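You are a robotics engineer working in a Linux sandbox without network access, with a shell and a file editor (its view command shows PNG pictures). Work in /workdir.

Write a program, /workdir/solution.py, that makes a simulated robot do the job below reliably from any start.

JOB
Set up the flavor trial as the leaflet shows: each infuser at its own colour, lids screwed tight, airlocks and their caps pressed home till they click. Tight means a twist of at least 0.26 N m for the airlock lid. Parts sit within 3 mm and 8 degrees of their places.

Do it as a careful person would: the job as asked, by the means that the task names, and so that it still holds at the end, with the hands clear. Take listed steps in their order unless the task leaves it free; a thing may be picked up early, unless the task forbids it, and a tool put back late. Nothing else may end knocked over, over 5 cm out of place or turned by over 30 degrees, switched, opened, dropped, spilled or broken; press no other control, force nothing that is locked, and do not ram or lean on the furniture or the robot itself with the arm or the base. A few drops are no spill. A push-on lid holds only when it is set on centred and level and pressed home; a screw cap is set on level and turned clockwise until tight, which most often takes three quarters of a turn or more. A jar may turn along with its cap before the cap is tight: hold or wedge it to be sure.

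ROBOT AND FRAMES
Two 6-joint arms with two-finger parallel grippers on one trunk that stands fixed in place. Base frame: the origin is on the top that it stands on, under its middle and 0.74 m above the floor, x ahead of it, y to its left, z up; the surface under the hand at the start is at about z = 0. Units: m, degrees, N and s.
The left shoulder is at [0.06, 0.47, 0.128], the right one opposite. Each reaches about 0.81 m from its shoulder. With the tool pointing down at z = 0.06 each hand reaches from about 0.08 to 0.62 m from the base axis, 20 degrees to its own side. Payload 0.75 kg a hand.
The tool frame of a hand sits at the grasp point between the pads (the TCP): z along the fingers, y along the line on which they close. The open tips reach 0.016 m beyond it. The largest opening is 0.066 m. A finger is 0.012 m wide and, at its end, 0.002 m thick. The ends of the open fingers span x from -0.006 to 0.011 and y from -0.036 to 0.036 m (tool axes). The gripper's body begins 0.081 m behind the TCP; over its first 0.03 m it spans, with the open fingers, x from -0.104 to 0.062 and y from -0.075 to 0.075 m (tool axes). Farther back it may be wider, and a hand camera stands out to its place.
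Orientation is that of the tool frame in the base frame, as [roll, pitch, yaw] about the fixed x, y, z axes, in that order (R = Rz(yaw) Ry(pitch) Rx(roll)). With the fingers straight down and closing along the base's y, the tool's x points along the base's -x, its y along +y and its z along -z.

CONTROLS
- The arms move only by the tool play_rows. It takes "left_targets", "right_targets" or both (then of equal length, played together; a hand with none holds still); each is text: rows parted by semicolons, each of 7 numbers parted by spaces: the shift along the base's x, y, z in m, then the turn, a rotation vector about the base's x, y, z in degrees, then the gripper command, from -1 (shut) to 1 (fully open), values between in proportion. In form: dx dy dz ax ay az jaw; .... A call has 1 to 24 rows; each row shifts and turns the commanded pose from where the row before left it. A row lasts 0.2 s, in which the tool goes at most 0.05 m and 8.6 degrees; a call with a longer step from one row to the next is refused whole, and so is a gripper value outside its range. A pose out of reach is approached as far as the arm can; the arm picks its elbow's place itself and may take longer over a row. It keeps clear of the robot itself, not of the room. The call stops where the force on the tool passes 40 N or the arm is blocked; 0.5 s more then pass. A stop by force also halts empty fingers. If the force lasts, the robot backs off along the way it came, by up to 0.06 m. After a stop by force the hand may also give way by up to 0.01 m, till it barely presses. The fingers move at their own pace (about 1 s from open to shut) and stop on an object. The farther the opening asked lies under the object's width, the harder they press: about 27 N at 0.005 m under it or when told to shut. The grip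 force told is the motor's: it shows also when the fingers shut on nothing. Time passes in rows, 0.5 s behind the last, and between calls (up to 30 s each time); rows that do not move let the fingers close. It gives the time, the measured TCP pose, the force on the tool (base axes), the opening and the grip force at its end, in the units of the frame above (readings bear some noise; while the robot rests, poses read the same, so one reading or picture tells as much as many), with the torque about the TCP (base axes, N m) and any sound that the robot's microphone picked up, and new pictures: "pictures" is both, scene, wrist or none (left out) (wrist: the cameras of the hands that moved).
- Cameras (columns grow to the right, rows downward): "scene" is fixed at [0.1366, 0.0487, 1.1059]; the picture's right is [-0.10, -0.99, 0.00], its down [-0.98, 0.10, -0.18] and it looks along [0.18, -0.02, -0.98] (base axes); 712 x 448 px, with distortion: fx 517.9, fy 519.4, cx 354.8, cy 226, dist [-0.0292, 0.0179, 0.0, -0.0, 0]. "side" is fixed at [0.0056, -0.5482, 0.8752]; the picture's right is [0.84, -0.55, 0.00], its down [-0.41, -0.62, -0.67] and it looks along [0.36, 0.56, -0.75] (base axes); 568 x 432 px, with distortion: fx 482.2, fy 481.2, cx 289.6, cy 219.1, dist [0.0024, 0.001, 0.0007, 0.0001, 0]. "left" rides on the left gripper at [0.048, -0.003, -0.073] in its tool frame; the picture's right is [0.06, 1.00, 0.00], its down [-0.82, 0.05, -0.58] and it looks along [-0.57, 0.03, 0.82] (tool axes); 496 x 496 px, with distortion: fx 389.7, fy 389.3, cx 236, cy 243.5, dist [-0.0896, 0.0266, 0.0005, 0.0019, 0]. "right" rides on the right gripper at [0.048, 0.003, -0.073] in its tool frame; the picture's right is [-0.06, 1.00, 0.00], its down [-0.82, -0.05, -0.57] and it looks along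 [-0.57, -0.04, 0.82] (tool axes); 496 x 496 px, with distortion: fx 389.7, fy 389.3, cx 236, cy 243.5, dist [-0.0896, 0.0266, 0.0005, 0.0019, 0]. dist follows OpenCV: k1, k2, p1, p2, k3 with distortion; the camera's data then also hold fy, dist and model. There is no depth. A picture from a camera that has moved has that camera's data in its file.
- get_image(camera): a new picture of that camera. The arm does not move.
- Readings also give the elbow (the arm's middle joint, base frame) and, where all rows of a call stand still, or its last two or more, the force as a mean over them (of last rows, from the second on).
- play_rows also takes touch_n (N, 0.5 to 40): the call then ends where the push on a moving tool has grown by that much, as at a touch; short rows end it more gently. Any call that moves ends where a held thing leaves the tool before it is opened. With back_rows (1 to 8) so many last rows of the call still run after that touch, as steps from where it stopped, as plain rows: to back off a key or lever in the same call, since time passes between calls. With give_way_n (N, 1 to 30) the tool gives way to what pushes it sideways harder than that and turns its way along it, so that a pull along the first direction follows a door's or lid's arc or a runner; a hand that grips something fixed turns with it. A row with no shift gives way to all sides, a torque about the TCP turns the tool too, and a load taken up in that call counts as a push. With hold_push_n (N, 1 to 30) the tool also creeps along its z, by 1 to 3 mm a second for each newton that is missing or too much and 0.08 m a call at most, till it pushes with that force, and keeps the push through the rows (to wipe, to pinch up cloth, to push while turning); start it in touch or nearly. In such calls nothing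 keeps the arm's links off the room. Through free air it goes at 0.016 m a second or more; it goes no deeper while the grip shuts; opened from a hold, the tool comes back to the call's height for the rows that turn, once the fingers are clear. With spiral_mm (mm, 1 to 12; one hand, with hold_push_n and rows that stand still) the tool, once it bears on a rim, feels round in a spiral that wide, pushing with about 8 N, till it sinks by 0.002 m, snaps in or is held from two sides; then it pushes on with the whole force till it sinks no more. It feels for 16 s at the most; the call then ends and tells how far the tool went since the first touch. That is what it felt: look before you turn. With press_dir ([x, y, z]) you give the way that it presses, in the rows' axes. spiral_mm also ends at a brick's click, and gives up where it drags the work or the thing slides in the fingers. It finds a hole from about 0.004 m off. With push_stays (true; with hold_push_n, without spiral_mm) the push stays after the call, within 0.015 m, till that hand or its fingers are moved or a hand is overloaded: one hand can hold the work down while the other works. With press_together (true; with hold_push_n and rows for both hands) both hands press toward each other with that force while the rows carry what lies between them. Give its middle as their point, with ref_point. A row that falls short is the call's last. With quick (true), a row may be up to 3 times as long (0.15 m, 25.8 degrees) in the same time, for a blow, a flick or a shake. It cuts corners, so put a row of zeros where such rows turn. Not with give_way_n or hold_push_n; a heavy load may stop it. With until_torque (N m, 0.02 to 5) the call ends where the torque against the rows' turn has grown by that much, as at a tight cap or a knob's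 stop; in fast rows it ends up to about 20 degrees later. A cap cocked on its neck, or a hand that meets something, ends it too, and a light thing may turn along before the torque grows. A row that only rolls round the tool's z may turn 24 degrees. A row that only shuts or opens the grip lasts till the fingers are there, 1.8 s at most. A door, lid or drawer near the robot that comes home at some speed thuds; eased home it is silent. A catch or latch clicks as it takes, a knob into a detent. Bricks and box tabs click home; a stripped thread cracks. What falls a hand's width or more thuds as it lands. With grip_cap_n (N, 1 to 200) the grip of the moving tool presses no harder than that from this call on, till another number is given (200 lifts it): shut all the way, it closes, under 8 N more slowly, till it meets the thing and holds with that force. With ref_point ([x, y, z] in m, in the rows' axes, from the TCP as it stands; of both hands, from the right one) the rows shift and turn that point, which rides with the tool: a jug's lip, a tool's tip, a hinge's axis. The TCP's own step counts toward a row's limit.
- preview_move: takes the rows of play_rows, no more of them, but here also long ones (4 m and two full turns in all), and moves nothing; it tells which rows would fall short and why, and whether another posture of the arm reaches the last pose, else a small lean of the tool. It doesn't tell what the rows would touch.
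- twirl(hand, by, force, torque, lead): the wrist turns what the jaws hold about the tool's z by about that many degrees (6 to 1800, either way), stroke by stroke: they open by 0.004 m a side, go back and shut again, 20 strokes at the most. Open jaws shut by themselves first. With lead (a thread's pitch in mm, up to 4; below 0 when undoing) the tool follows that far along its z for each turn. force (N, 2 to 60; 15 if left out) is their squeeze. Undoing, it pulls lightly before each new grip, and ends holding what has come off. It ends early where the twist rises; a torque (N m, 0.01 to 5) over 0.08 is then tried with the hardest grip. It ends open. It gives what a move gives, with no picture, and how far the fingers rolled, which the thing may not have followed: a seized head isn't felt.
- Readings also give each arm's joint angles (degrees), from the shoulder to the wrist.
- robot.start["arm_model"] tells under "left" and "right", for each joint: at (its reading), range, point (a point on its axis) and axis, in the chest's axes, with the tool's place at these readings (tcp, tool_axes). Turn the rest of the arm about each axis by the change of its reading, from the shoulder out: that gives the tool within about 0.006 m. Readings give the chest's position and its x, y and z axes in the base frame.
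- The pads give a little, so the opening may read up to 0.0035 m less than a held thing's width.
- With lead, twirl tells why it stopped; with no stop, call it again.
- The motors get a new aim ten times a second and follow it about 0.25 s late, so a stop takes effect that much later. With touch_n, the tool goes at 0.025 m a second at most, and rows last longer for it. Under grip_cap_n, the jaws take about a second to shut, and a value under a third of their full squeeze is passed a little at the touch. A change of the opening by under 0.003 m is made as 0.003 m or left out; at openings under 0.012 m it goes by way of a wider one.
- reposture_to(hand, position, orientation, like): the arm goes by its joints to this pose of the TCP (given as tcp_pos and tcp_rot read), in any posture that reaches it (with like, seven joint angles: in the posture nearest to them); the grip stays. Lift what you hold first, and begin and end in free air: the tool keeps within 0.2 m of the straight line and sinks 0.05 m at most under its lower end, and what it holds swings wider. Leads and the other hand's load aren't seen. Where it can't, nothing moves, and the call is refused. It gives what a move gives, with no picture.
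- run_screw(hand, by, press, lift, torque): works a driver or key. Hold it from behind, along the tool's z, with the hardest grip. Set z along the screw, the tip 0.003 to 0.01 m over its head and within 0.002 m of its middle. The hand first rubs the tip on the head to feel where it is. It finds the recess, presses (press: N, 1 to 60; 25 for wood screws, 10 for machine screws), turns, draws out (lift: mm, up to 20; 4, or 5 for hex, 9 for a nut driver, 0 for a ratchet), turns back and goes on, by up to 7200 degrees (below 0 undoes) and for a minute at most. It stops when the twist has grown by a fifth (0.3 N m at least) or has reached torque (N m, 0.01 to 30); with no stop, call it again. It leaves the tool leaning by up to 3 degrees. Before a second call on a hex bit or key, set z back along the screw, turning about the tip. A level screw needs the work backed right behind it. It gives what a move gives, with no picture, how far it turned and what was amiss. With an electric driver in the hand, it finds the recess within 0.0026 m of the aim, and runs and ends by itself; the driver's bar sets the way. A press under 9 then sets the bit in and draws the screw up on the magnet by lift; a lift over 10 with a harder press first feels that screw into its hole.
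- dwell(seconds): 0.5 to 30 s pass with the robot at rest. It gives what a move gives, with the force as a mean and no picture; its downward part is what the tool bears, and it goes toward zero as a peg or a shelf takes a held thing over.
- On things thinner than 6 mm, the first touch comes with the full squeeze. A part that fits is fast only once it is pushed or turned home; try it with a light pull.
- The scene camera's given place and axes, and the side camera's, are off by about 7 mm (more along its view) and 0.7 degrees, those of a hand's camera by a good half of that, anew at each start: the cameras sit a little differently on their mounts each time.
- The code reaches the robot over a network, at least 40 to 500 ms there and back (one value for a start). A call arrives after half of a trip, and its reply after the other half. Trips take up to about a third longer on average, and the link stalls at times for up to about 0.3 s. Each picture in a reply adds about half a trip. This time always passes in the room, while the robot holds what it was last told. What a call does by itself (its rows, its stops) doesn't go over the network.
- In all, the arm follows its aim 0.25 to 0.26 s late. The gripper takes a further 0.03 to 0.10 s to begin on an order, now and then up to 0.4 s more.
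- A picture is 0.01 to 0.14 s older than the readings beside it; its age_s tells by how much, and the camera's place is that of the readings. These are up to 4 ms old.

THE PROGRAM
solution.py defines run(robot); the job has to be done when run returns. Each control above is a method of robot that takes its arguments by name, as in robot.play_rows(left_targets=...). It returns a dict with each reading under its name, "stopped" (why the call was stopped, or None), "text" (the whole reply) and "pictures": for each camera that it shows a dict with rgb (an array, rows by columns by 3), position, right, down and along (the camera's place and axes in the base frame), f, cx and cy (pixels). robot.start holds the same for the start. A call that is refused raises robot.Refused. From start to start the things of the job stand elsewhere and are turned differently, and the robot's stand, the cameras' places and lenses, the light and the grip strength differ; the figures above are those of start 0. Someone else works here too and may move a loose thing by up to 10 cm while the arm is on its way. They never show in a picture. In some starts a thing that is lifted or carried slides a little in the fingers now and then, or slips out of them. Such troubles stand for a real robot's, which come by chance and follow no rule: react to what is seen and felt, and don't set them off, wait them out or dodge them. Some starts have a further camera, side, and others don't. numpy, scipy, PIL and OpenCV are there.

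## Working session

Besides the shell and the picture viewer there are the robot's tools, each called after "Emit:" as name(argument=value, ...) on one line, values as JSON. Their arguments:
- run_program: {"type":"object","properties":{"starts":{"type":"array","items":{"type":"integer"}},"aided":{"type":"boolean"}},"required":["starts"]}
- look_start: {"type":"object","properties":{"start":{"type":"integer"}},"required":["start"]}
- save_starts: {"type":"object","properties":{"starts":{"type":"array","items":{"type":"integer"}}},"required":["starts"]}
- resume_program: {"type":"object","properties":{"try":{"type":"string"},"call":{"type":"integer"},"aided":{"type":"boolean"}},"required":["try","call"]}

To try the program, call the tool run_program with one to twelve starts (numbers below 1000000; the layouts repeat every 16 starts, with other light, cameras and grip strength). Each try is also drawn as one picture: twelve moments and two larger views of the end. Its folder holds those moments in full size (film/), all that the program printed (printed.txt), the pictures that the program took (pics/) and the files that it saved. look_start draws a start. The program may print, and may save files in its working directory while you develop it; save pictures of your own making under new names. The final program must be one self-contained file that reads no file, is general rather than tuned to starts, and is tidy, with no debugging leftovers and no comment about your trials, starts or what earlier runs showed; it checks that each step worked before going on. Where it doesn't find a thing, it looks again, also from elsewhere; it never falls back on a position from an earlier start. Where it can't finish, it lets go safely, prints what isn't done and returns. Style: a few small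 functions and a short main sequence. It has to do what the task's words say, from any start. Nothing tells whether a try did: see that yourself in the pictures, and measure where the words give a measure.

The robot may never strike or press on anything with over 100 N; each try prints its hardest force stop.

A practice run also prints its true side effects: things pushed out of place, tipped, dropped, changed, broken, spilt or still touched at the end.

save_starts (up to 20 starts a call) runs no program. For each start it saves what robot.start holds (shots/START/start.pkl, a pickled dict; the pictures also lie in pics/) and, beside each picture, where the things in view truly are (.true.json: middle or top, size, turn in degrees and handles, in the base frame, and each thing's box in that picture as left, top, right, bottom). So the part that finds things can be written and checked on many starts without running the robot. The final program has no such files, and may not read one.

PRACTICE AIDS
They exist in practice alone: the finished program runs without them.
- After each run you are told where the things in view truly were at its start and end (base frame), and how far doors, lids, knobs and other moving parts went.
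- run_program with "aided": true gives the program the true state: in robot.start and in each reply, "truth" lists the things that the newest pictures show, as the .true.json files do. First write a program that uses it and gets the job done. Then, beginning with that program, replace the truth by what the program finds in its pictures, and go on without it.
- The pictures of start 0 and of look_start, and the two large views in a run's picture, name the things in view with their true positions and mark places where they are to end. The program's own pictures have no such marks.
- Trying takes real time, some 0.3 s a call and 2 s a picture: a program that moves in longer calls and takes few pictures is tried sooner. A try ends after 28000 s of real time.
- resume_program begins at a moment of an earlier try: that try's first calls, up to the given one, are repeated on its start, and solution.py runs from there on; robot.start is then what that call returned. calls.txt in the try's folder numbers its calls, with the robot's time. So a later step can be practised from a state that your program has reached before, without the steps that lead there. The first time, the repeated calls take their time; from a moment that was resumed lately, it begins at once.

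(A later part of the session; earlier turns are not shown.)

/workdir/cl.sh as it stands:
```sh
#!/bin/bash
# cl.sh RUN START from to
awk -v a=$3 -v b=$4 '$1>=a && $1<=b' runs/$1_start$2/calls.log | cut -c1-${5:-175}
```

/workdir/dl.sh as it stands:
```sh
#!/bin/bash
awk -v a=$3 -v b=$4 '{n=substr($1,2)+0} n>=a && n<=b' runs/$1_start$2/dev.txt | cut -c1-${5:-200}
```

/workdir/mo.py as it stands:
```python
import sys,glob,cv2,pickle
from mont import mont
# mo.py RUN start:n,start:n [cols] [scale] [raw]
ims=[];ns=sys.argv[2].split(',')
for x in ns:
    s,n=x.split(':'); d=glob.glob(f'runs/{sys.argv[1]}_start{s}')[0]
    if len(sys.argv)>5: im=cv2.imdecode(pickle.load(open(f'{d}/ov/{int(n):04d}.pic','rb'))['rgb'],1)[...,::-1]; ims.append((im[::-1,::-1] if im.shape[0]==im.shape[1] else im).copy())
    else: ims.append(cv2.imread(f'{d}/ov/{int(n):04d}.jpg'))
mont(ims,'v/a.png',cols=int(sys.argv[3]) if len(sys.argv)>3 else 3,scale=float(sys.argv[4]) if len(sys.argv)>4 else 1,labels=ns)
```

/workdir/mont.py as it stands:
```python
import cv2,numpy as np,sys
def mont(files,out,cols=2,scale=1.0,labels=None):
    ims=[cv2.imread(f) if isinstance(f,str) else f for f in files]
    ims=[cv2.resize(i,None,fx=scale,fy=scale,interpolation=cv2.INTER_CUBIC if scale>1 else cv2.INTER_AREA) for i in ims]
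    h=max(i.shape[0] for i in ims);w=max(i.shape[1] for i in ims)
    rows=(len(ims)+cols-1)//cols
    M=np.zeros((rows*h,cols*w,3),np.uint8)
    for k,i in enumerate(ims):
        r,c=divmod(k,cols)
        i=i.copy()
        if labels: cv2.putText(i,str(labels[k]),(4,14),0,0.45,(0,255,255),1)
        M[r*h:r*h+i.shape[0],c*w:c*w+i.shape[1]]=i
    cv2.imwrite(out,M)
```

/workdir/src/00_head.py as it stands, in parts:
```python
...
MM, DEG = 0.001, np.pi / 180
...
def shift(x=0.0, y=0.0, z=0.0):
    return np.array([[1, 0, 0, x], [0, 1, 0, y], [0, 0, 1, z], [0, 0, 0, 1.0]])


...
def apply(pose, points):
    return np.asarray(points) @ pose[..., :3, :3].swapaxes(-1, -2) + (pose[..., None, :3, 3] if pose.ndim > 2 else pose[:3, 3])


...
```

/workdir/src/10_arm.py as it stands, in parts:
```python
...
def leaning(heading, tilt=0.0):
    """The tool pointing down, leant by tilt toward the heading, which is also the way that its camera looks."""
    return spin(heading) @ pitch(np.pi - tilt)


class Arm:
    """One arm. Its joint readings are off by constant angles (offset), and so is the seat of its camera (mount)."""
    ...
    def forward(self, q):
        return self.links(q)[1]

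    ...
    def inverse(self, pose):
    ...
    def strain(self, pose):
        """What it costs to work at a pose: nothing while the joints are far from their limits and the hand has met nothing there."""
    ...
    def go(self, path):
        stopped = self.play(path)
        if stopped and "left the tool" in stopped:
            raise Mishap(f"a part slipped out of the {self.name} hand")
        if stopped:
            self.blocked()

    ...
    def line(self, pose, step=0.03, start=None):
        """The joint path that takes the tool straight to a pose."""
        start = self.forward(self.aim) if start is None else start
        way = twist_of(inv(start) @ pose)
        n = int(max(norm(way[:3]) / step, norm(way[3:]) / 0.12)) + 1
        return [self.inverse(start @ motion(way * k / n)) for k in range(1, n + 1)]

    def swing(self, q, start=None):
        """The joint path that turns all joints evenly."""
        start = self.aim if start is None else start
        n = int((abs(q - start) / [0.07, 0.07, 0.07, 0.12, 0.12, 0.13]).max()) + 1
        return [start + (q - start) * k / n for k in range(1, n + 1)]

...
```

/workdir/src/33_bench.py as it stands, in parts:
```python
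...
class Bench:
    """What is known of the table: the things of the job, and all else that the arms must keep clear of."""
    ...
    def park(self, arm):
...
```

```bash
cd /workdir && ./dl.sh 040 57 705 725 170 | grep -v examine; ./cl.sh 040 57 712 728 200; echo; ./dl.sh 040 58 767 784 170; ./cl.sh 040 58 774 785 200
```

```text
[705]   fit check_seat body 0.57/1.00 moved [-0.8  0.3  1.3] tilt 0.8 | err [-6.  -0.6 -0.4] tilt 0
[705] === advance airlock body t 1065
[705] press_home airlock body slot 1
[712]   fit check_seat body 0.49/1.00 moved [1.7 1.6 1.7] tilt 0.5 | err [-1.9  0.5  0.7] tilt 0
[717]    press None [-0.8 -0.9 -0.1] F [  7.9 -14.3   3.2] Mz 0.00 w 15.0 g 0
[718]    press 8 [-1.3  0.4 -5.4] F [0.  1.2 6.7] Mz -0.06 w 10.1 g 0
[719]    HEARD ['heard: snap']
[719]    press 13 [-1.4  0.8 -6.4] F [-1.9  6.6 13. ] Mz -0.08 w 10.1 g 0
[720]    press 13 [-1.4  0.9 -6.1] F [  8.1 -12.1   2.3] Mz 0.02 w 10.3 g 0
[721]    press 13 [-2.3  1.7 24. ] F [-6.8 13.6 -7.1] Mz 0.02 w 10.4 g 0
[721] === advance airlock body t 1095
[721] pick_up airlock body right slot 2 tilt -70 head -92 open 51 cost 5.3 turn True at [ 262.  -269.2   16.3]
713 l line_up<press_home [282.5  17.1 206.9] F [ 4.2 -9.7  2. ] w 20.4 bod[282, 13, 137]/0/-161 lid[282, 13, 103]/0/-100 inf[282, 13, 83]/0/166
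714 l settle<line_up [285.3  17.4 201.3] F [ 2.9 -2.3 -2. ] w 15.0 bod[282, 13, 137]/0/-161 lid[282, 13, 103]/0/-100 inf[282, 13, 83]/0/166
715 l settle<line_up [281.6  14.4 203.8] F [ 3.4 -5.5  1.7] w 15.0 bod[282, 13, 137]/0/-161 lid[282, 13, 103]/0/-100 inf[282, 13, 83]/0/166
716 l settle<line_up [282.5  15.6 199.9] F [ 6.1 -9.4  2.1] w 15.0 bod[282, 13, 137]/0/-161 lid[282, 13, 103]/0/-100 inf[282, 13, 83]/0/166
717 l press_home<advance [282.1  14.7 186.2] F [  7.9 -14.3   3.2] w 15.0 bod[282, 13, 137]/0/-161 lid[282, 13, 103]/0/-100 inf[282, 13, 83]/0/166
718 l press_home<advance [281.6  15.9 180.8] F [0.  1.2 6.7] w 10.1 bod[282, 13, 137]/0/-159 lid[282, 13, 103]/0/-100 inf[282, 13, 82]/0/166
719 l press_home<advance [281.5  16.3 179.8] F [-1.9  6.6 13. ] w 10.1 bod[282, 14, 136]/1/-158 lid[282, 13, 103]/0/-100 inf[282, 14, 82]/0/166
720 l press_home<advance [281.5  16.4 180.1] F [  8.1 -12.1   2.3] w 10.3 bod[282, 14, 136]/1/-158 lid[282, 13, 103]/0/-100 inf[282, 14, 83]/0/166
721 l press_home<advance [280.5  17.5 210.2] F [-6.8 13.6 -7.1] w 10.4 bod[281, 14, 166]/1/-158 lid[281, 14, 133]/1/-100 inf[281, 14, 112]/1/166
722 l park<travel [373.  544.7 346.3] F [9.3 1.5 4.5] w 10.9 bod[372, 543, 305]/2/-162 lid[373, 542, 271]/2/-103 inf[374, 542, 251]/2/163
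723 l park<travel [243.4 648.3 336.4] F [4.1 3.2 4.2] w 11.1 bod[240, 647, 294]/2/-163 lid[241, 647, 261]/2/-104 inf[242, 647, 240]/2/161
724 l anchor<park [243.2 647.9 335.8] F [4.7 3.8 3.2] w 11.1 bod[240, 647, 293]/2/-163 lid[241, 647, 260]/2/-105 inf[242, 647, 240]/2/161
725 r travel<pick_up [ 309.9 -266.7  114.7] F [1.2 0.5 3.5] w 51.0
726 r travel<pick_up [ 264.3 -225.7   86.1] F [0.5 0.8 3. ] w 51.0
727 r travel<pick_up [ 264.3 -225.2   74.3] F [0.2 1.6 3.1] w 51.0

[767]   fit check_seat body 0.61/1.00 moved [ 0.9 -0.4  1.7] tilt 0.9 | err [ 3.9 -1.2  1.1] tilt 0
[767] === advance airlock body t 1133
[767] press_home airlock body slot 1
[771]   fit check_seat body 0.47/1.00 moved [2.1 1.  2.2] tilt 0.9 | err [4.8 0.7 1.2] tilt 0
[777]    press None [ 0.2 -0.9 -0.2] F [ 11.2 -12.8   5.6] Mz -0.07 w 13.7 g 0
[778]    press 8 [-0.5 -0.8 -2.2] F [ 3.8 -5.4 13.9] Mz 0.04 w 12.7 g 0
[779]    press 13 [-0.9 -0.5 -2.3] F [-1.   1.2 15.5] Mz 0.05 w 12.7 g 0
[780]    HEARD ['heard: snap']
[780]    press 18 [-1.2 -0.3 -3.2] F [ 5.3 -5.7 25. ] Mz 0.08 w 12.7 g 0
[781]    press 18 [-1.2 -0.5 -3. ] F [-1.3  1.3 -6.1] Mz -0.12 w 12.6 g 0
[782]    press 18 [-1.9 -0.3 26. ] F [-8.5 14.  -7.9] Mz -0.06 w 12.7 g 0
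[782] === advance airlock body t 1154
[782] pick_up airlock body right slot 2 tilt 110 head 64 open 51 cost 10.2 turn False at [ 525.5 -108.2   17.6]
[783]    HEARD ['heard: thud']
774 l settle<line_up [367.3  72.7 194.1] F [ 2.7 -0.5 -0.3] w 13.7 bod[363, 75, 137]/0/-174 inf[363, 75, 83]/0/165 jar[363, 75, 56]/0/-161
775 l settle<line_up [369.1  71.8 197.7] F [  8.2 -10.1   5.3] w 13.7 bod[363, 75, 137]/0/-174 inf[363, 75, 83]/0/165 jar[363, 75, 56]/0/-161
776 l settle<line_up [368.8  72.9 194.3] F [ 10.1 -12.1   4.4] w 13.7 bod[363, 75, 137]/0/-174 inf[363, 75, 83]/0/165 jar[363, 75, 56]/0/-161
777 l press_home<advance [368.9  72.2 181.4] F [ 11.2 -12.8   5.6] w 13.7 bod[363, 75, 138]/1/-174 inf[363, 75, 83]/0/165 jar[363, 75, 56]/0/-161
778 l press_home<advance [368.2  72.3 179.4] F [ 3.8 -5.4 13.9] w 12.7 bod[363, 74, 137]/1/-172 inf[363, 75, 82]/0/165 jar[363, 75, 55]/0/-161
779 l press_home<advance [367.8  72.7 179.3] F [-1.   1.2 15.5] w 12.7 bod[363, 74, 137]/1/-172 inf[363, 75, 82]/0/165 jar[363, 75, 55]/0/-161
780 l press_home<advance [367.5  72.9 178.4] F [ 5.3 -5.7 25. ] w 12.7 bod[363, 74, 136]/1/-172 inf[363, 75, 82]/0/165 jar[363, 75, 55]/0/-161
781 l press_home<advance [367.5  72.7 178.6] F [-1.3  1.3 -6.1] w 12.6 bod[363, 74, 136]/0/-172 inf[363, 75, 83]/0/165 jar[363, 75, 56]/0/-161
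782 l press_home<advance [366.7  72.8 207.6] F [-8.5 14.  -7.9] w 12.7 bod[362, 75, 165]/0/-172 inf[363, 75, 112]/0/165 jar[363, 75, 85]/0/-161
783 l park<travel [332.  601.5 344.4] F [6.5 2.5 7.1] w 13.7
784 l park<travel [238.9 653.6 335.2] F [5.8 3.2 5.1] w 13.7
785 l anchor<park [238.8 653.6 334.9] F [3.  3.2 1.6] w 13.7
```

```bash
cd /workdir && ./dl.sh 040 49 624 652 170 | grep -v examine; ./cl.sh 040 49 632 652 200
```

```text
[624]   fit check_seat body 0.46/1.00 moved [-1.  -0.5  0.7] tilt 1.5 | err [-5.1  1.4 -0.7] tilt 0
[624] === advance airlock body t 963
[624] press_home airlock body slot 0
[627]   fit check_seat body 0.45/1.00 moved [0.4 2.6 2.1] tilt 1.0 | err [-2.   3.   1.1] tilt 0
[633]    press None [-1.  0.  1.] F [ 1.8 -0.9  3.8] Mz -0.02 w 14.1 g 0
[634]    press 8 [-1.8  0.1 -5.2] F [-1.2  2.9  8.2] Mz -0.06 w 9.1 g 0
[635]    press 13 [-1.3 -0.2 -5.7] F [ 3.2 -3.9 21.5] Mz -0.09 w 9.1 g 0
[636]    HEARD ['heard: snap']
[636]    press 18 [-1.4 -0.5 -6.6] F [-0.4  1.5 21.3] Mz -0.01 w 9.1 g 0
[637]    press 18 [-1.8 -0.6 -5.8] F [ 2.5 -0.9 -4.6] Mz -0.06 w 9.1 g 0
[638]    press 18 [-3.1  0.  19.8] F [-0.4  1.6 -7. ] Mz -0.01 w 9.3 g 0
[638] === advance airlock body t 983
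[638] pick_up airlock body right slot 1 tilt -70 head 48 open 51 cost 22.7 turn True at [486.5 -69.4  16.3]
[651] !!! MISHAP the right hand has met something
[651] === recover
632 l settle<line_up [306.5 100.  201. ] F [ 3.2 -2.5  4.2] w 14.1 bod[310, 102, 137]/0/-149 inf[310, 103, 82]/0/133 jar[310, 103, 56]/0/-1
633 l press_home<advance [306.2  99.7 187.2] F [ 1.8 -0.9  3.8] w 14.1 bod[310, 102, 137]/0/-149 inf[310, 103, 82]/0/133 jar[310, 103, 56]/0/-1
634 l press_home<advance [305.4  99.7 181. ] F [-1.2  2.9  8.2] w 9.1 bod[309, 103, 137]/1/-152 inf[310, 104, 82]/0/132 jar[310, 103, 55]/0/-1
635 l press_home<advance [305.9  99.4 180.5] F [ 3.2 -3.9 21.5] w 9.1 bod[310, 102, 137]/1/-152 inf[311, 104, 82]/0/132 jar[310, 103, 55]/0/-1
636 l press_home<advance [305.8  99.1 179.6] F [-0.4  1.5 21.3] w 9.1 bod[310, 102, 136]/1/-152 inf[310, 103, 82]/0/132 jar[310, 103, 55]/0/-1
637 l press_home<advance [305.4  99.  180.4] F [ 2.5 -0.9 -4.6] w 9.1 bod[309, 101, 137]/1/-152 inf[310, 103, 83]/1/132 jar[310, 102, 56]/1/-1
638 l press_home<advance [303.9  99.8 206. ] F [-0.4  1.6 -7. ] w 9.3 bod[307, 102, 162]/1/-152 inf[308, 104, 109]/1/132 jar[308, 104, 82]/1/-1
639 l park<travel [344.3 573.4 336.7] F [8.8 3.3 5.1] w 9.4 bod[340, 575, 296]/1/-72 inf[340, 576, 242]/1/-147 jar[340, 576, 215]/1/80
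640 l park<travel [248.2 644.6 333.4] F [5.3 5.  4.8] w 9.4 bod[241, 644, 293]/1/-47 inf[241, 645, 239]/1/-123 jar[241, 646, 212]/1/104
641 l anchor<park [248.1 644.7 333.3] F [5.5 4.5 4.5] w 9.4 bod[241, 644, 293]/1/-47 inf[240, 645, 239]/1/-123 jar[241, 646, 212]/1/104
642 r travel<pick_up [461.7 -95.4 113.8] F [0.  0.6 3.7] w 51.2 bod[488, -69, 18]/90/-17
643 r travel<pick_up [462.7 -95.3  90.4] F [-0.3  0.6  4.2] w 51.2 bod[488, -69, 18]/90/-17
644 r travel<pick_up [466.4 -96.4  80.6] F [0.4 0.4 3.3] w 51.2 bod[488, -69, 18]/90/-17
646 r line_up<pick_up [470.9 -91.1  71.6] F [-5.1 -4.7  1. ] w 51.2 bod[488, -69, 18]/90/-17
647 r settle<line_up [469.4 -94.5  63.3] F [-2.  -2.2  1.9] w 51.2 bod[488, -69, 18]/90/-17
648 r settle<line_up [470.6 -91.3  66.8] F [0.9 1.  2.8] w 51.2 bod[488, -69, 18]/90/-17
649 r settle<line_up [469.1 -91.9  64.6] F [3.1 2.4 2.3] w 51.2 bod[488, -69, 18]/90/-17
651 r reach_in<pick_up [486.  -79.5  57.2] F [-6.6 -8.8 16.9] w 51.2 bod[488, -69, 18]/90/-17
652 r recover<persist [487.8 -78.6  60.2] F [-3.3 -4.3 -1.6] w 51.2 bod[488, -69, 18]/90/-17
```

```bash
cd /workdir && ./dl.sh 040 54 145 200 210 ; echo; ./dl.sh 040 58 108 117 200; echo; ./dl.sh 040 60 152 159 200; python3 mo.py 040 54:154,58:116,60:158 3 1
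```

```text
[149]   fit examine jar 0.49/0.84 moved [-0.1  0.1  0.4] tilt 0.4 | err [-4.2  1.1 -0.6] tilt 0
[150] reach_in -> [-1.1 -3.   0.1] F [-8.1  4.3  0.1] Mz -0.05 w 66.0 g 0
[151] pick_up -> jar left slot 2 tilt 24 head -30 open 66 cost 2.4 turn True at [497.8 215.1  47.4] F [-8.7  4.7  0.8] Mz -0.03 w 52.4 g 20 grasp off [5.2 0.  5. ]
[154]   fit see_held jar 0.45/0.71 moved [-0.4  0.1 -1.4] tilt 0.9 | err [-3.1  1.4 -1.2] tilt 0
[154]   fit see_place holder 0.44/0.04 moved [ 0.8  0.8 -0.1] tilt 0.0 | err [-3.3  1.1 -0.1] tilt 0
[154] !!! MISHAP the holder is not where it was
[154] === recover
[154] set_down jar
[157]   fit see_held jar 0.39/0.75 moved [ 1.8 -2.6 -0.7] tilt 1.3 | err [-1.  -2.1 -0.3] tilt 1
[168]   fit check_holder holder 0.60/0.63 moved [ 1.  -0.1 -0.1] tilt 0.0 | err [-3.1  0.3 -0.1] tilt 0
[168] spot -> holder 0.52 [366.  14.]
[168]   fit check_holder holder 0.56/1.00 moved [ 0.7 -0.8 -0.3] tilt 0.0 | err [-3.3  0.2 -0.3] tilt 0
[168] === advance jar t 296
[168] pick_up jar right slot 2 tilt 12 head 70 open 66 cost 2.0 turn True at [240.   60.   42.8]
[172]   fit examine jar 0.48/0.89 moved [-1.  -3.4  5.3] tilt 0.2 | err [-2.  -1.4  0.1] tilt 0
[178]   fit examine jar 0.46/0.87 moved [-0.2 -0.9 -0.7] tilt 0.1 | err [-2.1 -2.3 -0.6] tilt 0
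[180] reach_in -> [-0.2  1.4 -0.1] F [ -4.2 -11.6  -1.4] Mz -0.10 w 66.0 g 0
[181] pick_up -> jar right slot 2 tilt 12 head 70 open 66 cost 0.6 turn True at [238.9  55.7  47.4] F [-1.3 -4.2  1.9] Mz 0.00 w 52.4 g 19 grasp off [4.6 0.  4.8]
[182]    STOPPED stopped in row 5 (right hand): the held thing left the tool; the commanded pose is now the measured one
[182] !!! MISHAP a part slipped out of the right hand
[182] === recover
[189]   fit check_holder holder 0.60/0.63 moved [ 1.  -0.1 -0.1] tilt 0.0 | err [-3.1  0.3 -0.1] tilt 0
[189] spot -> holder 0.52 [366.  14.]
[189]   fit check_holder holder 0.56/1.00 moved [ 0.7 -0.9 -0.3] tilt 0.0 | err [-3.3  0.1 -0.3] tilt 0
[189] === advance jar t 335
[190] spot -> jar 0.11 [-40. 534.]
[190] spot -> jar 0.44 [212.1 -58.7] fallen
[194]   fit examine jar 0.39/1.00 moved [0.1 0.5 0.1] tilt 97.8 | err [23.3  0.9 -0.6] tilt 90
[194]   fit refine holder 0.75/0.40 moved [ 1.6 -0.1  0.8] tilt 0.0 | err [-2.6  0.2  0.8] tilt 0
[194]   fit refine cap 0.74/1.00 moved [ 0.4 -0.6  1. ] tilt 0.0
[194] pick_up jar left slot 2 tilt -70 head -13 open 66 cost 8.8 turn False at [247.3 -11.1  26.4]
[197]   fit examine jar 0.10/1.00 moved [  3.2 -14.4   0.4] tilt 96.0 | err [ 26.5 -13.5  -0.2] tilt 90
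[197] !!! MISHAP the jar is not where it was
[197] === recover

[108]   fit examine jar 0.47/1.00 moved [ 0.1 -2.   0.6] tilt 0.2 | err [1.1 2.  0.4] tilt 0
[111]   fit examine jar 0.47/1.00 moved [-0.2  0.1  0.1] tilt 0.5 | err [0.9 2.1 0.5] tilt 0
[112] reach_in -> [ 0.7 -1.5  0.4] F [ 0.3 -0.5  3.1] Mz 0.05 w 66.0 g 0
[113] pick_up -> jar left slot 0 tilt 12 head -20 open 66 cost 0.5 turn True at [395.9 338.1  48.5] F [-0.6  0.9  3.5] Mz -0.03 w 51.6 g 19 grasp off [1.9 0.  3.4]
[116]   fit see_held jar 0.45/0.87 moved [ 1.6  0.  -1.2] tilt 1.6 | err [ 3.6  1.2 -0.2] tilt 1
[116]   fit see_place holder 0.63/0.07 moved [-0.7 -0.1  0.8] tilt 0.0 | err [2.7 1.2 0.8] tilt 0
[116] !!! MISHAP the holder is not where it was
[116] === recover
[116] set_down jar

[154] lower -> None s(0.4,0.0,3.0) s(0.4,-0.8,5.4) s(0.0,0.1,3.2) s(0.0,-0.6,1.3) 34(-0.3,0.2,0.9|2) 29(-0.3,-0.1,2.1|7) 25(0.8,-1.2,6.9|10)
[155]   fit see_held jar 0.50/0.87 moved [-0.4  0.4  0.2] tilt 1.9 | err [ 0.2 -0.6  0.2] tilt 1
[158]   fit see_held jar 0.42/0.87 moved [-0.3  0.3 -0.1] tilt 1.1 | err [ 0.6  0.5 -0.2] tilt 1
[158]   fit see_place holder 0.62/0.06 moved [0.1 1.4 0.1] tilt 0.0 | err [ 0.3 -0.2  0.1] tilt 0
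[158] !!! MISHAP the holder is not where it was
[158] === recover
[158] set_down jar
```

View /workdir/v/a.png

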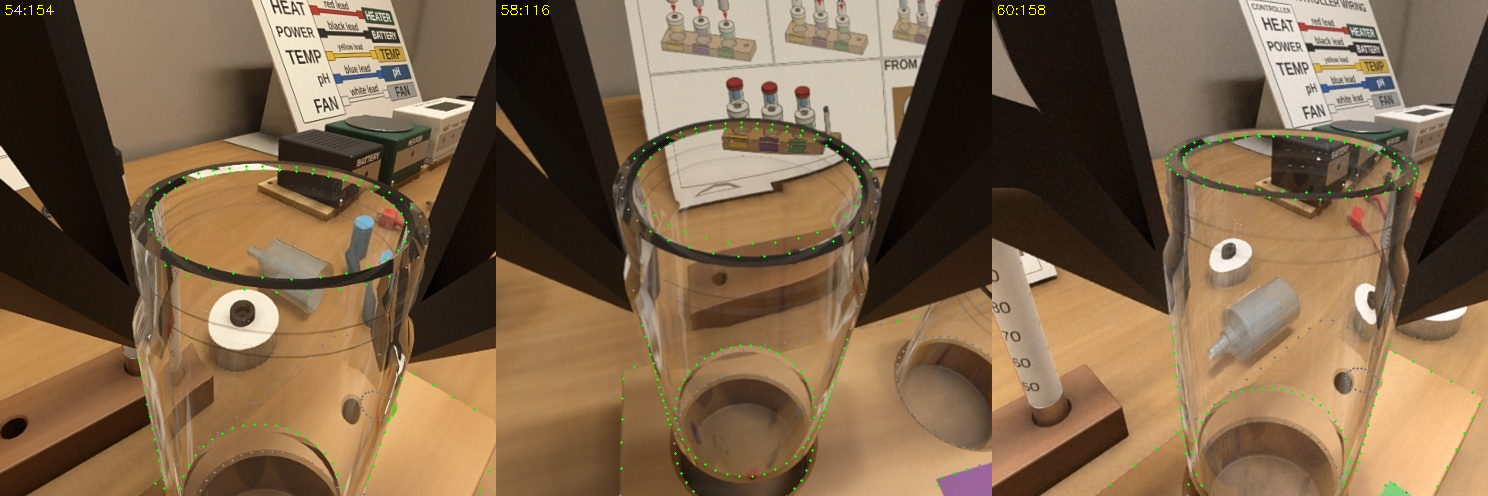

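```bash
cd /workdir && ./dl.sh 040 54 290 330 260 | grep -v examine; ./cl.sh 040 54 296 312 180;  python3 mo.py 040 54:298,54:309 2 1 2>&1 | tail -1; ls runs/040_start54/ov | grep jpg | awk -F. '$1>285 && $1<335' | tr '\n' ' '
```

```text
[290] lower -> None s(0.3,0.2,0.4) 104(0.5,-0.2,0.6|3) 99(0.7,-0.9,-0.3|4) 94(0.3,-0.6,-0.4|3) 90(0.1,-1.0,1.1|4) 85(-0.2,-0.8,1.5|4) 81(-0.7,-0.2,0.6|3) 76(-1.3,0.3,-0.1|3)
[291]   fit see_held infuser 0.70/0.85 moved [ 0.2 -0.3  0.1] tilt 0.8 | err [-3.2  0.1  0.5] tilt 1
[295]   fit check_seat infuser 0.76/1.00 moved [ 0.9 -0.8 -0.8] tilt 0.7 | err [-2.9  1.3 -0.8] tilt 0
[295] === advance infuser t 495
[295] pick_up infuser left slot 2 tilt -24 head -30 open 64 cost 2.8 turn True at [390.  300.   23.5]
[302] reach_in -> [-1.7 -1.8 -2.7] F [2.4 0.1 3.4] Mz -0.13 w 63.2 g 0
[303] pick_up -> infuser left slot 2 tilt -24 head -30 open 64 cost 2.0 turn True at [388.6 299.1  23.9] F [-0.2  1.2  5.4] Mz 0.08 w 45.6 g 20 grasp off [3.2 0.  2.5]
[307]   fit see_held infuser 0.74/0.83 moved [ 0.7 -1.2 -0.1] tilt 0.2 | err [-2.5  1.   1. ] tilt 0
[307]   fit see_place holder 0.76/0.19 moved [ 1.8 -0.6 -0.5] tilt 0.0 | err [-2.8  1.3 -0.5] tilt 0
[307]   fit see_place jar 0.39/0.68 moved [0.1 0.3 0.6] tilt 1.6 | err [-2.9  1.4 -0.2] tilt 180
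[314] lower -> None s(0.6,-0.8,-2.8) s(-0.1,0.6,-5.0) s(3.2,2.3,-1.0) s(-1.9,-0.5,-3.3) 104(-2.5,-0.3,0.0|3) 99(-2.5,-0.8,4.5|5)
[315]   fit see_held infuser 0.80/0.83 moved [0.5 0.1 0. ] tilt 0.7 | err [-2.9  0.5  0. ] tilt 0
[318]   fit see_held infuser 0.77/0.83 moved [0.5 0.1 0.1] tilt 0.2 | err [-2.4  0.6  1.1] tilt 0
[318]   fit see_place holder 0.77/0.20 moved [ 0.2  0.3 -0.5] tilt 0.0 | err [-2.6  1.7 -0.5] tilt 0
[318]   fit see_place jar 0.47/0.52 moved [-0.3 -1.2  0.4] tilt 2.2 | err [-2.8  0.3 -0.3] tilt 180
[325] lower -> None s(3.5,1.0,-4.6) s(-2.8,0.5,-4.6) s(-0.7,1.2,-4.2) s(-0.1,-0.1,-1.9) 104(0.2,-0.7,0.2|2) 99(-0.8,-0.9,4.8|2)
[326]   fit see_held infuser 0.78/0.83 moved [ 0.5 -0.   0. ] tilt 1.0 | err [-2.1  1.1  0.3] tilt 1
[329]   fit see_held infuser 0.76/0.83 moved [0.5 0.1 0.1] tilt 0.5 | err [-2.7  0.9  1.9] tilt 0
[329]   fit see_place holder 0.77/0.19 moved [ 0.4 -0.2 -0.4] tilt 0.0 | err [-2.2  1.5 -0.4] tilt 0
[329]   fit see_place jar 0.45/0.54 moved [-0.  -1.5  0.5] tilt 2.0 | err [-2.2 -0.3 -0.2] tilt 180
296 l travel<pick_up [413.8 286.5 109.2] F [-3.1  1.   1. ] w 63.2 inf[392, 299, 24]/0/-39
297 l travel<pick_up [418.4 283.9  98.6] F [ 1.2 -0.4  2.1] w 63.2 inf[392, 299, 24]/0/-39
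299 l line_up<pick_up [400.1 291.9  68.1] F [10.3 -5.5 -1.3] w 63.2 inf[392, 299, 24]/0/-39
300 l settle<line_up [403.  290.7  66. ] F [-2.9  2.5  1.6] w 63.2 inf[392, 299, 24]/0/-39
302 l reach_in<pick_up [396.5 292.2  47.6] F [2.4 0.1 3.4] w 63.2 inf[392, 299, 24]/0/-39
303 l grip<pick_up [394.6 292.6  47.1] F [-0.2  1.2  5.4] w 45.6 inf[390, 297, 24]/0/-38
304 l travel<put_in [336.8  26.1 210. ] F [-7.  12.1 -4.2] w 45.6 inf[341, 27, 183]/11/69 inf[375, 36, 83]/0/57 jar[375, 35, 56]/0/152
305 l travel<put_in [299.7 -31.4 198.5] F [ 5.  -9.3  3.2] w 45.6 inf[303, -33, 171]/0/91
306 l travel<put_in [302.3 -29.9 183.7] F [  7.3 -13.7   2.5] w 45.6 inf[306, -32, 156]/0/92
308 l line_up<lower [372.1 -54.7 165.9] F [-9.8 13.4 -4.1] w 45.6 inf[376, -57, 139]/1/92 jar[374, -60, 56]/180/3
309 l settle<line_up [369.8 -57.4 156. ] F [  9.3 -12.4   1.9] w 45.6 inf[373, -59, 129]/1/92 jar[374, -60, 56]/180/3
310 l settle<line_up [369.1 -56.  153.8] F [ 12.  -17.5   2.6] w 45.6 inf[372, -58, 127]/0/91 jar[374, -60, 56]/180/3
311 l settle<line_up [372.4 -54.3 157.8] F [  9.7 -14.2   2.8] w 45.6 inf[376, -56, 131]/0/92 jar[374, -60, 56]/180/3
312 l settle<line_up [367.3 -57.1 155.5] F [  7.7 -11.6   0.5] w 45.6 inf[371, -59, 128]/0/91 jar[374, -60, 56]/180/3

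0291.jpg 0295.jpg 0298.jpg 0301.jpg 0307.jpg 0315.jpg 0318.jpg 0326.jpg 0329.jpg 
```

```bash
cd /workdir && ./dl.sh 040 57 130 214 250 | grep "lower\|pick_up\|see_"; echo; ./dl.sh 040 58 614 760 250 | grep "lower\|pick_up\|see_held\|see_place body\|see_place lid"
```

```text
[130]   fit see_held jar 0.47/0.81 moved [-0.1 -0.2  0.1] tilt 0.3 | err [-3.5  0.1 -0.2] tilt 0
[134] pick_up jar left slot 2 tilt -12 head -40 open 66 cost 3.0 turn True at [426.  210.   47.8]
[144] pick_up -> jar left slot 2 tilt -12 head -40 open 66 cost 2.2 turn True at [428.9 210.7  44. ] F [ 6.9 -3.8  6.1] Mz -0.04 w 51.9 g 19 grasp off [2.9 0.  6. ]
[149]   fit see_held jar 0.52/0.78 moved [-0.3  0.1 -0.8] tilt 1.6 | err [-3.9  0.6 -3. ] tilt 0
[149]   fit see_place holder 0.48/0.11 moved [-0.2  0.5  0.3] tilt 0.0 | err [-3.6  1.5  0.3] tilt 0
[158] lower -> None s(-1.0,-1.2,2.0) s(1.2,-0.0,2.2) s(0.7,0.1,2.0) s(1.0,0.7,-0.3) 34(-0.1,0.8,3.2|2) 29(-0.2,0.7,3.6|2) 25(-0.6,0.3,2.2|2) 20(0.2,0.4,6.1|10)
[159]   fit see_held jar 0.54/0.79 moved [ 0.2 -0.8 -0.8] tilt 0.5 | err [-3.   0.8 -3.6] tilt 1
[162]   fit see_held jar 0.49/0.79 moved [-0.6  0.3 -0.2] tilt 1.1 | err [-3.4  0.9 -3. ] tilt 1
[162]   fit see_place holder 0.47/0.12 moved [ 0.8  1.1 -0.1] tilt 0.0 | err [-2.8  2.6 -0.1] tilt 0
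[168] lower -> None s(3.2,1.7,-1.9) s(-0.9,-2.0,8.7) s(-0.6,0.8,1.4) s(0.2,1.5,0.9) 34(0.7,-1.0,5.1|2)
[169]   fit see_held jar 0.54/0.79 moved [ 0.1 -0.6  0. ] tilt 1.2 | err [-3.6  0.7 -4.2] tilt 2
[172]   fit see_held jar 0.50/0.78 moved [-0.6  0.4  1. ] tilt 0.9 | err [-3.8  1.4 -2.1] tilt 0
[172]   fit see_place holder 0.47/0.12 moved [-0.5 -0.4 -1.5] tilt 0.0 | err [-3.4  2.3 -1.5] tilt 0
[180] lower -> None s(-0.8,0.2,-1.3) s(0.3,1.7,1.5) s(0.5,-0.9,5.5) s(0.2,0.3,0.5) 34(-0.4,0.0,2.1|2) 29(0.0,-0.3,3.3|2) 25(0.2,-0.9,5.5|2)
[181]   fit see_held jar 0.52/0.79 moved [ 0.2 -0.8 -1. ] tilt 0.9 | err [-3.4  0.3 -4.6] tilt 2
[184]   fit see_held jar 0.49/0.79 moved [-0.6  0.1  0. ] tilt 1.3 | err [-3.2  1.  -3.7] tilt 0
[184]   fit see_place holder 0.45/0.11 moved [ 0.7  0.4 -0.4] tilt 0.0 | err [-2.7  2.6 -0.4] tilt 0
[189] lower -> None s(2.3,0.7,-1.8) s(-0.2,-0.4,0.3) 34(-1.3,1.4,2.6|-2) 29(-0.6,-1.0,7.5|3)
[190]   fit see_held jar 0.51/0.79 moved [ 0.2 -0.5 -0.2] tilt 1.1 | err [-2.7  1.1 -4. ] tilt 2
[193]   fit see_held jar 0.53/0.79 moved [-0.5  0.4  2.8] tilt 0.1 | err [-4.   1.4 -1.4] tilt 0
[193]   fit see_place holder 0.55/0.12 moved [-0.5 -0.1 -0.3] tilt 0.0 | err [-3.2  2.6 -0.3] tilt 0
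[201] lower -> None s(4.0,3.5,-5.8) s(-1.8,-0.5,0.2) s(1.0,-1.0,1.3) s(0.9,-1.1,1.5) 34(0.3,-0.9,0.2|2) 29(0.2,-0.3,-0.3|5) 25(1.2,-1.4,4.3|6)
[202]   fit see_held jar 0.58/0.79 moved [-0.4  0.3 -1.5] tilt 2.0 | err [-4.   1.3 -3.2] tilt 1
[205]   fit see_held jar 0.52/0.79 moved [-0.3 -0.3  0.4] tilt 0.1 | err [-3.   1.5 -1.8] tilt 1
[205]   fit see_place holder 0.55/0.14 moved [ 0.2 -0.6  0.1] tilt 0.0 | err [-3.   2.   0.1] tilt 0
[213] lower -> None s(2.1,0.5,1.6) s(-1.1,-1.4,6.6) s(0.7,0.9,1.8) s(-0.4,-0.6,4.0) 34(-0.8,-0.1,2.6|1) 29(-0.6,-0.2,2.9|2) 25(-0.8,-0.8,4.3|2)
[214]   fit see_held jar 0.59/0.80 moved [ 0.  -0.3 -2. ] tilt 0.6 | err [-3.2  0.6 -4.2] tilt 1

[614] pick_up airlock body right slot 2 tilt -90 head -128 open 51 cost 8.8 turn True at [ 434.9 -178.8   17.4]
[626] pick_up -> airlock body right slot 2 tilt -90 head -129 open 51 cost 8.3 turn True at [ 433.8 -181.3   17.3] F [0.9 0.  3.5] Mz 0.10 w 34.0 g 19 grasp off [3.5 0.  5.7]
[631]   fit see_held body 0.31/0.94 moved [ 1.7 -0.7 -0.6] tilt 1.7 | err [ 5.7 -0.1 -1.5] tilt 1
[631]   fit see_place lid 0.72/0.95 moved [0.5 1.8 0. ] tilt 0.6 | err [1.9 0.8 0. ] tilt 0
[637] lower -> None s(-2.4,1.6,-0.9) s(0.4,0.3,-0.4) 114(0.5,0.1,1.6|4) 110(0.4,-0.2,2.4|4) 106(0.1,-0.1,6.5|7)
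[638]   fit see_held body 0.31/0.94 moved [ 1.  -0.3 -0.6] tilt 0.8 | err [ 7.  -0.3 -2. ] tilt 2
[641]   fit see_held body 0.33/0.94 moved [ 0.1 -0.   0. ] tilt 0.3 | err [ 7.  -0.6 -2.2] tilt 1
[641]   fit see_place lid 0.71/0.93 moved [ 1.   1.9 -0.2] tilt 0.6 | err [ 2.4  0.8 -0.2] tilt 0
[649] lower -> None s(2.0,-0.1,0.6) s(0.0,-0.7,0.3) s(0.6,-0.7,0.6) s(-0.2,-0.0,0.1) 114(-0.6,0.1,-0.0|3) 110(-0.3,-0.1,2.3|5) 106(-0.5,0.0,6.4|9)
[650]   fit see_held body 0.31/0.94 moved [ 0.  -0.  -0.1] tilt 0.7 | err [ 7.  -0.9 -1.9] tilt 1
[653]   fit see_held body 0.34/0.94 moved [0.  0.  0.1] tilt 0.3 | err [ 7.2 -0.2 -1.5] tilt 1
[653]   fit see_place lid 0.69/0.93 moved [ 1.2  2.  -0.3] tilt 0.7 | err [ 2.6  0.9 -0.3] tilt 0
[658] lower -> None s(0.4,0.5,0.4) 114(0.3,0.2,0.4|4) 110(-0.2,0.1,2.4|5) 106(-0.6,0.3,6.3|7)
[659]   fit see_held body 0.31/0.94 moved [ 0.   0.  -0.1] tilt 1.0 | err [ 7. -0. -2.] tilt 1
[662]   fit see_held body 0.34/0.94 moved [ 0.  -0.1  0.1] tilt 0.2 | err [ 6.6 -0.5 -2. ] tilt 1
[662]   fit see_place lid 0.69/0.93 moved [ 1.1  1.8 -0.1] tilt 0.6 | err [ 2.5  0.8 -0.1] tilt 0
[670] lower -> None s(-0.6,0.9,-0.2) s(0.6,-1.4,0.4) s(-0.4,0.9,1.1) s(-0.1,0.4,-1.0) 114(-0.2,0.2,0.2|4) 110(-0.2,0.2,2.3|5) 106(-0.4,0.1,6.3|8)
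[671]   fit see_held body 0.31/0.94 moved [-0.1  0.1 -0. ] tilt 0.5 | err [ 7.2 -0.2 -1.8] tilt 1
[674]   fit see_held body 0.34/0.94 moved [ 0.1 -0.   0. ] tilt 0.4 | err [ 7.6 -0.2 -1.9] tilt 1
[674]   fit see_place lid 0.68/0.94 moved [ 1.2  1.9 -0.2] tilt 0.7 | err [ 2.6  0.9 -0.2] tilt 0
[681] lower -> None s(1.7,0.4,0.3) s(-0.2,0.7,1.5) s(-0.4,0.3,-1.3) 114(-0.8,-0.6,-0.8|3) 110(-0.8,-0.4,2.3|6) 106(-1.1,-0.4,6.3|7)
[682]   fit see_held body 0.33/0.94 moved [-0.   0.1 -0. ] tilt 0.8 | err [ 7.2 -0.5 -1.9] tilt 1
[685]   fit see_held body 0.34/0.94 moved [ 0.  -0.   0.1] tilt 0.4 | err [ 6.7 -0.3 -1.7] tilt 1
[685]   fit see_place lid 0.69/0.94 moved [ 1.1  2.1 -0.1] tilt 0.7 | err [ 2.5  1.  -0.1] tilt 0
[693] lower -> None s(2.2,-0.7,0.9) s(-1.0,0.6,-2.1) s(-0.2,0.8,-0.7) s(0.1,0.1,-1.1) 114(-0.1,-0.3,2.0|3) 110(-0.2,-0.1,2.3|6) 106(-0.6,-0.1,6.3|7)
[694]   fit see_held body 0.31/0.94 moved [ 0.  -0.  -0.1] tilt 0.6 | err [ 7.5 -0.7 -1.8] tilt 1
[698]   fit see_held body 0.30/0.94 moved [0.3 0.2 0.4] tilt 89.5 | err [ 1.8 -0.1 -2.1] tilt 91
[708] pick_up airlock body left slot 1 tilt -42 head -139 open 51 cost 2.1 turn True at [120.  -20.   17.5]
[718] pick_up -> airlock body left slot 1 tilt -42 head -139 open 51 cost 1.4 turn True at [127.  -20.5  20.3] F [2.  0.2 3.6] Mz -0.14 w 34.9 g 19 grasp off [2.8 0.  5.9]
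[721]   fit see_held body 0.56/0.91 moved [ 2.1 -0.2 -3. ] tilt 1.5 | err [ 4.4 -0.7  0.9] tilt 2
[721]   fit see_place lid 0.80/1.00 moved [-0.1 -0.3  1.4] tilt 0.4
[728] lower -> None s(3.4,2.0,-0.1) s(-1.3,0.0,-4.9) s(1.2,0.3,2.1) s(0.3,-0.3,3.8) 114(-0.8,-0.4,1.1|5) 110(-0.8,-0.8,4.0|8)
[729]   fit see_held body 0.48/0.91 moved [-0.5 -1.1  0.6] tilt 1.5 | err [ 3.7 -0.7  1. ] tilt 2
[732]   fit see_held body 0.57/0.91 moved [ 1.5 -0.4 -0.6] tilt 1.9 | err [4.5 0.5 0.2] tilt 1
[732]   fit see_place lid 0.81/1.00 moved [-0.1 -0.5  1.2] tilt 0.5
[740] lower -> None s(2.3,2.1,0.8) s(-0.6,-0.7,1.0) s(1.1,0.1,0.1) s(0.2,-0.6,1.6) 114(-0.7,-0.4,0.1|6) 110(-0.6,-0.8,3.5|10) 106(-0.0,-0.7,7.1|13)
[741]   fit see_held body 0.47/0.90 moved [-1.2 -1.2  1.1] tilt 2.5 | err [ 4.2 -0.3  0.6] tilt 3
[744]   fit see_held body 0.55/0.91 moved [ 1.2 -0.4 -0.5] tilt 1.6 | err [ 5.2 -0.7  1.1] tilt 0
[744]   fit see_place lid 0.80/1.00 moved [ 0.2 -0.3  1.5] tilt 0.4
[750] lower -> None s(3.2,1.7,0.1) s(-0.2,-0.8,-3.9) s(0.4,-0.1,0.6) 114(-0.2,0.0,1.1|2) 110(-0.7,0.0,4.3|6)
[751]   fit see_held body 0.46/0.90 moved [-0.6 -0.8  0.6] tilt 0.9 | err [ 3.4 -0.1  1.2] tilt 1
[754]   fit see_held body 0.55/0.91 moved [ 1.2 -0.4 -0.6] tilt 1.3 | err [ 4.6 -0.2  0.9] tilt 1
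[754]   fit see_place lid 0.80/1.00 moved [ 0.3 -0.3  1.6] tilt 0.4
```

```bash
cd /workdir && cat build.sh
cat > dev/x5.py <<'E'


def nudge(self, pose, tip):
    here = apply(self.pose, tip)
    slopes = np.array([(apply(self.forward(self.q + e), tip) - here)[:2] for e in 1e-5 * np.eye(6)[3:]]) / 1e-5
    turn = slopes @ np.linalg.solve(slopes.T @ slopes + 0.02**2 * np.eye(2), (apply(pose, tip) - here)[:2])
    self.go([self.aim + np.r_[0, 0, 0, turn]] * ROWS)
def run(robot):
    global ROWS
    import pickle
    np.set_printoptions(suppress=True, precision=1, linewidth=220)
    arms = [Arm(robot, 'left'), Arm(robot, 'right')]; rng = np.random.default_rng(int(robot.start['left_tcp_pos'][0] * 1e4)); out = []
    b = Bench(robot); arms = b.arms
    for a in arms: b.park(a)
    for arm in arms:
        for k in range(14):
            ROWS = 1 + k % 2
            while True:
                pose = shift(rng.uniform(.28, .38), -arm.sign * rng.uniform(-.06, .16), .24) @ leaning(rng.uniform(-3, 3), rng.choice([0, 12, -12, -24, 24, -42, -55]) * DEG)
                if arm.strain(pose) < 2 and arm.strain(shift(z=-.04) @ pose) < 2: break
            pose = shift(z=-.02) @ pose
            tip = (inv(pose) @ shift(z=-rng.choice([.01, .05])) @ pose)[:3, 3]
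            E = lambda p: (apply(arm.pose, tip) - apply(p, tip)) * 1000
            peek = shift(*rng.uniform(-.04, .04, 2), .02) @ pose
            arm.go(arm.swing(arm.inverse(peek))); arm.aim = arm.q; arm.go(arm.line(peek))
            arm.aim = arm.q; arm.go(arm.line(shift(z=.008) @ pose) + arm.line(pose, start=shift(z=.008) @ pose)); rec = [E(pose)]; qs = [arm.q - arm.inverse(pose)]
            for _ in range(3): nudge(arm, pose, tip); rec.append(E(pose)); qs.append(arm.q - arm.inverse(pose))
            for _ in range(3):
                nxt = shift(z=-.003) @ pose; arm.go([arm.aim + arm.inverse(nxt) - arm.inverse(pose)]); pose = nxt; rec.append(E(pose)); qs.append(arm.q - arm.inverse(pose))
                nudge(arm, pose, tip); rec.append(E(pose)); qs.append(arm.q - arm.inverse(pose))
            out.append((ROWS, np.array(rec), np.array(qs) / DEG))
        b.park(arm)
    pickle.dump(out, open('x5.pkl', 'wb'))
E
./build.sh dev/x5.py
```

```text
#!/bin/bash
# usage: build.sh [dev files...]  -> solution.py
cd /workdir; cat src/*.py "$@" > solution.py; python3 -m py_compile solution.py && wc -l solution.py
1394 solution.py
```

Emit:
run_program(starts=[48,49,53], aided=true)

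```text
start 48: the program ran to its end; ended at 558 s after 355 calls; force stops 0; side effects: none; picture: runs/041_start48/film.png
truly, at the start (base frame, m): jar holder middle [0.33, 0.04, 0.017], turned -90.0 degrees; trial jar middle [0.13, 0.026, 0.048], turned -160.0 degrees; ginger infuser middle [0.456, 0.291, 0.024], turned 6.0 degrees; airlock bell middle [0.479, -0.149, 0.019], turned 88.0 degrees; trial jar middle [0.384, 0.421, 0.048], turned -169.0 degrees; berry infuser middle [0.279, 0.444, 0.024], turned 23.0 degrees; airlock bell middle [0.524, -0.013, 0.019], turned 76.0 degrees; trial jar middle [0.489, 0.406, 0.048], turned -41.0 degrees; mint infuser middle [0.343, 0.323, 0.024], turned -74.0 degrees; airlock bell middle [0.092, -0.085, 0.019], turned 157.0 degrees; stick thermometer middle [0.455, -0.05, 0.067], turned -90.0 degrees; airlock lid middle [0.232, -0.248, 0.011], turned 132.0 degrees; airlock body middle [0.407, 0.162, 0.018], turned -157.0 degrees; airlock cap middle [0.235, 0.197, 0.006], turned 169.0 degrees; airlock lid middle [0.337, -0.193, 0.011], turned -29.0 degrees; airlock body middle [0.484, 0.2, 0.018], turned 142.0 degrees
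truly, at the end (base frame, m): jar holder middle [0.33, 0.04, 0.017], turned -90.0 degrees; trial jar middle [0.13, 0.026, 0.048], turned -160.0 degrees; ginger infuser middle [0.456, 0.291, 0.024], turned 6.0 degrees; airlock bell middle [0.479, -0.149, 0.019], turned 88.0 degrees; trial jar middle [0.384, 0.421, 0.048], turned -169.0 degrees; berry infuser middle [0.279, 0.444, 0.024], turned 23.0 degrees; airlock bell middle [0.524, -0.013, 0.019], turned 76.0 degrees; trial jar middle [0.489, 0.406, 0.048], turned -41.0 degrees; mint infuser middle [0.343, 0.323, 0.024], turned -74.0 degrees; airlock bell middle [0.092, -0.085, 0.019], turned 157.0 degrees; stick thermometer middle [0.455, -0.05, 0.067], turned -90.0 degrees; airlock lid middle [0.232, -0.248, 0.011], turned 132.0 degrees; airlock body middle [0.407, 0.162, 0.018], turned -157.0 degrees; airlock cap middle [0.235, 0.197, 0.006], turned 169.0 degrees; airlock lid middle [0.337, -0.193, 0.011], turned -29.0 degrees; airlock body middle [0.484, 0.2, 0.018], turned 142.0 degrees

start 49: the program ran to its end; ended at 441 s after 357 calls; force stops 0; side effects: none; picture: runs/041_start49/film.png
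truly, at the start (base frame, m): jar holder middle [0.315, -0.015, 0.017], turned -86.0 degrees; trial jar middle [0.149, 0.249, 0.048], turned -17.0 degrees; ginger infuser middle [0.465, 0.281, 0.024], turned -133.0 degrees; airlock bell middle [0.337, -0.379, 0.019], turned -133.0 degrees; trial jar middle [0.285, 0.253, 0.048], turned 98.0 degrees; berry infuser middle [0.188, 0.359, 0.024], turned -174.0 degrees; airlock bell middle [0.279, -0.304, 0.019], turned -22.0 degrees; trial jar middle [0.384, 0.24, 0.048], turned -78.0 degrees; mint infuser middle [0.286, 0.352, 0.024], turned -90.0 degrees; airlock bell middle [0.45, -0.264, 0.019], turned -107.0 degrees; stick thermometer middle [0.405, -0.1, 0.067], turned -90.0 degrees; airlock lid middle [0.178, -0.232, 0.011], turned 15.0 degrees; airlock body middle [0.476, 0.148, 0.018], turned -61.0 degrees; airlock cap middle [0.112, 0.1, 0.006], turned 139.0 degrees; airlock lid middle [0.305, -0.238, 0.011], turned -90.0 degrees; airlock body middle [0.488, -0.069, 0.018], turned -17.0 degrees
truly, at the end (base frame, m): jar holder middle [0.315, -0.015, 0.017], turned -86.0 degrees; trial jar middle [0.149, 0.249, 0.048], turned -17.0 degrees; ginger infuser middle [0.465, 0.281, 0.024], turned -133.0 degrees; airlock bell middle [0.337, -0.379, 0.019], turned -133.0 degrees; trial jar middle [0.285, 0.253, 0.048], turned 98.0 degrees; berry infuser middle [0.188, 0.359, 0.024], turned -174.0 degrees; airlock bell middle [0.279, -0.304, 0.019], turned -22.0 degrees; trial jar middle [0.384, 0.24, 0.048], turned -78.0 degrees; mint infuser middle [0.286, 0.352, 0.024], turned -90.0 degrees; airlock bell middle [0.45, -0.264, 0.019], turned -107.0 degrees; stick thermometer middle [0.405, -0.1, 0.067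], turned -90.0 degrees; airlock lid middle [0.178, -0.232, 0.011], turned 15.0 degrees; airlock body middle [0.476, 0.148, 0.018], turned -61.0 degrees; airlock cap middle [0.112, 0.1, 0.006], turned 139.0 degrees; airlock lid middle [0.305, -0.238, 0.011], turned -90.0 degrees; airlock body middle [0.488, -0.069, 0.018], turned -17.0 degrees

start 53: the program ran to its end; ended at 498 s after 366 calls; force stops 0; side effects: none; picture: runs/041_start53/film.png
truly, at the start (base frame, m): jar holder middle [0.325, 0.024, 0.017], turned -95.0 degrees; trial jar middle [0.281, 0.271, 0.048], turned 16.0 degrees; ginger infuser middle [0.51, 0.406, 0.024], turned -179.0 degrees; airlock bell middle [0.582, -0.334, 0.019], turned 178.0 degrees; trial jar middle [0.064, 0.26, 0.048], turned -54.0 degrees; berry infuser middle [0.175, 0.33, 0.024], turned -79.0 degrees; airlock bell middle [0.29, -0.35, 0.019], turned -145.0 degrees; trial jar middle [0.172, 0.245, 0.048], turned -88.0 degrees; mint infuser middle [0.49, 0.281, 0.024], turned 171.0 degrees; airlock bell middle [0.44, -0.107, 0.019], turned -106.0 degrees; stick thermometer middle [0.42, -0.047, 0.067], turned -94.0 degrees; airlock lid middle [0.281, -0.204, 0.011], turned -94.0 degrees; airlock body middle [0.512, 0.01, 0.018], turned 40.0 degrees; airlock cap middle [0.221, 0.11, 0.006], turned 168.0 degrees; airlock lid middle [0.365, -0.192, 0.011], turned -86.0 degrees; airlock body middle [0.533, 0.186, 0.018], turned -136.0 degrees
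truly, at the end (base frame, m): jar holder middle [0.325, 0.024, 0.017], turned -95.0 degrees; trial jar middle [0.281, 0.271, 0.048], turned 16.0 degrees; ginger infuser middle [0.51, 0.406, 0.024], turned -179.0 degrees; airlock bell middle [0.582, -0.334, 0.019], turned 178.0 degrees; trial jar middle [0.064, 0.26, 0.048], turned -54.0 degrees; berry infuser middle [0.175, 0.33, 0.024], turned -79.0 degrees; airlock bell middle [0.29, -0.35, 0.019], turned -145.0 degrees; trial jar middle [0.172, 0.245, 0.048], turned -88.0 degrees; mint infuser middle [0.49, 0.281, 0.024], turned 171.0 degrees; airlock bell middle [0.44, -0.107, 0.019], turned -106.0 degrees; stick thermometer middle [0.42, -0.047, 0.067], turned -94.0 degrees; airlock lid middle [0.281, -0.204, 0.011], turned -94.0 degrees; airlock body middle [0.512, 0.01, 0.018], turned 40.0 degrees; airlock cap middle [0.221, 0.11, 0.006], turned 168.0 degrees; airlock lid middle [0.365, -0.192, 0.011], turned -86.0 degrees; airlock body middle [0.533, 0.186, 0.018], turned -136.0 degrees
```

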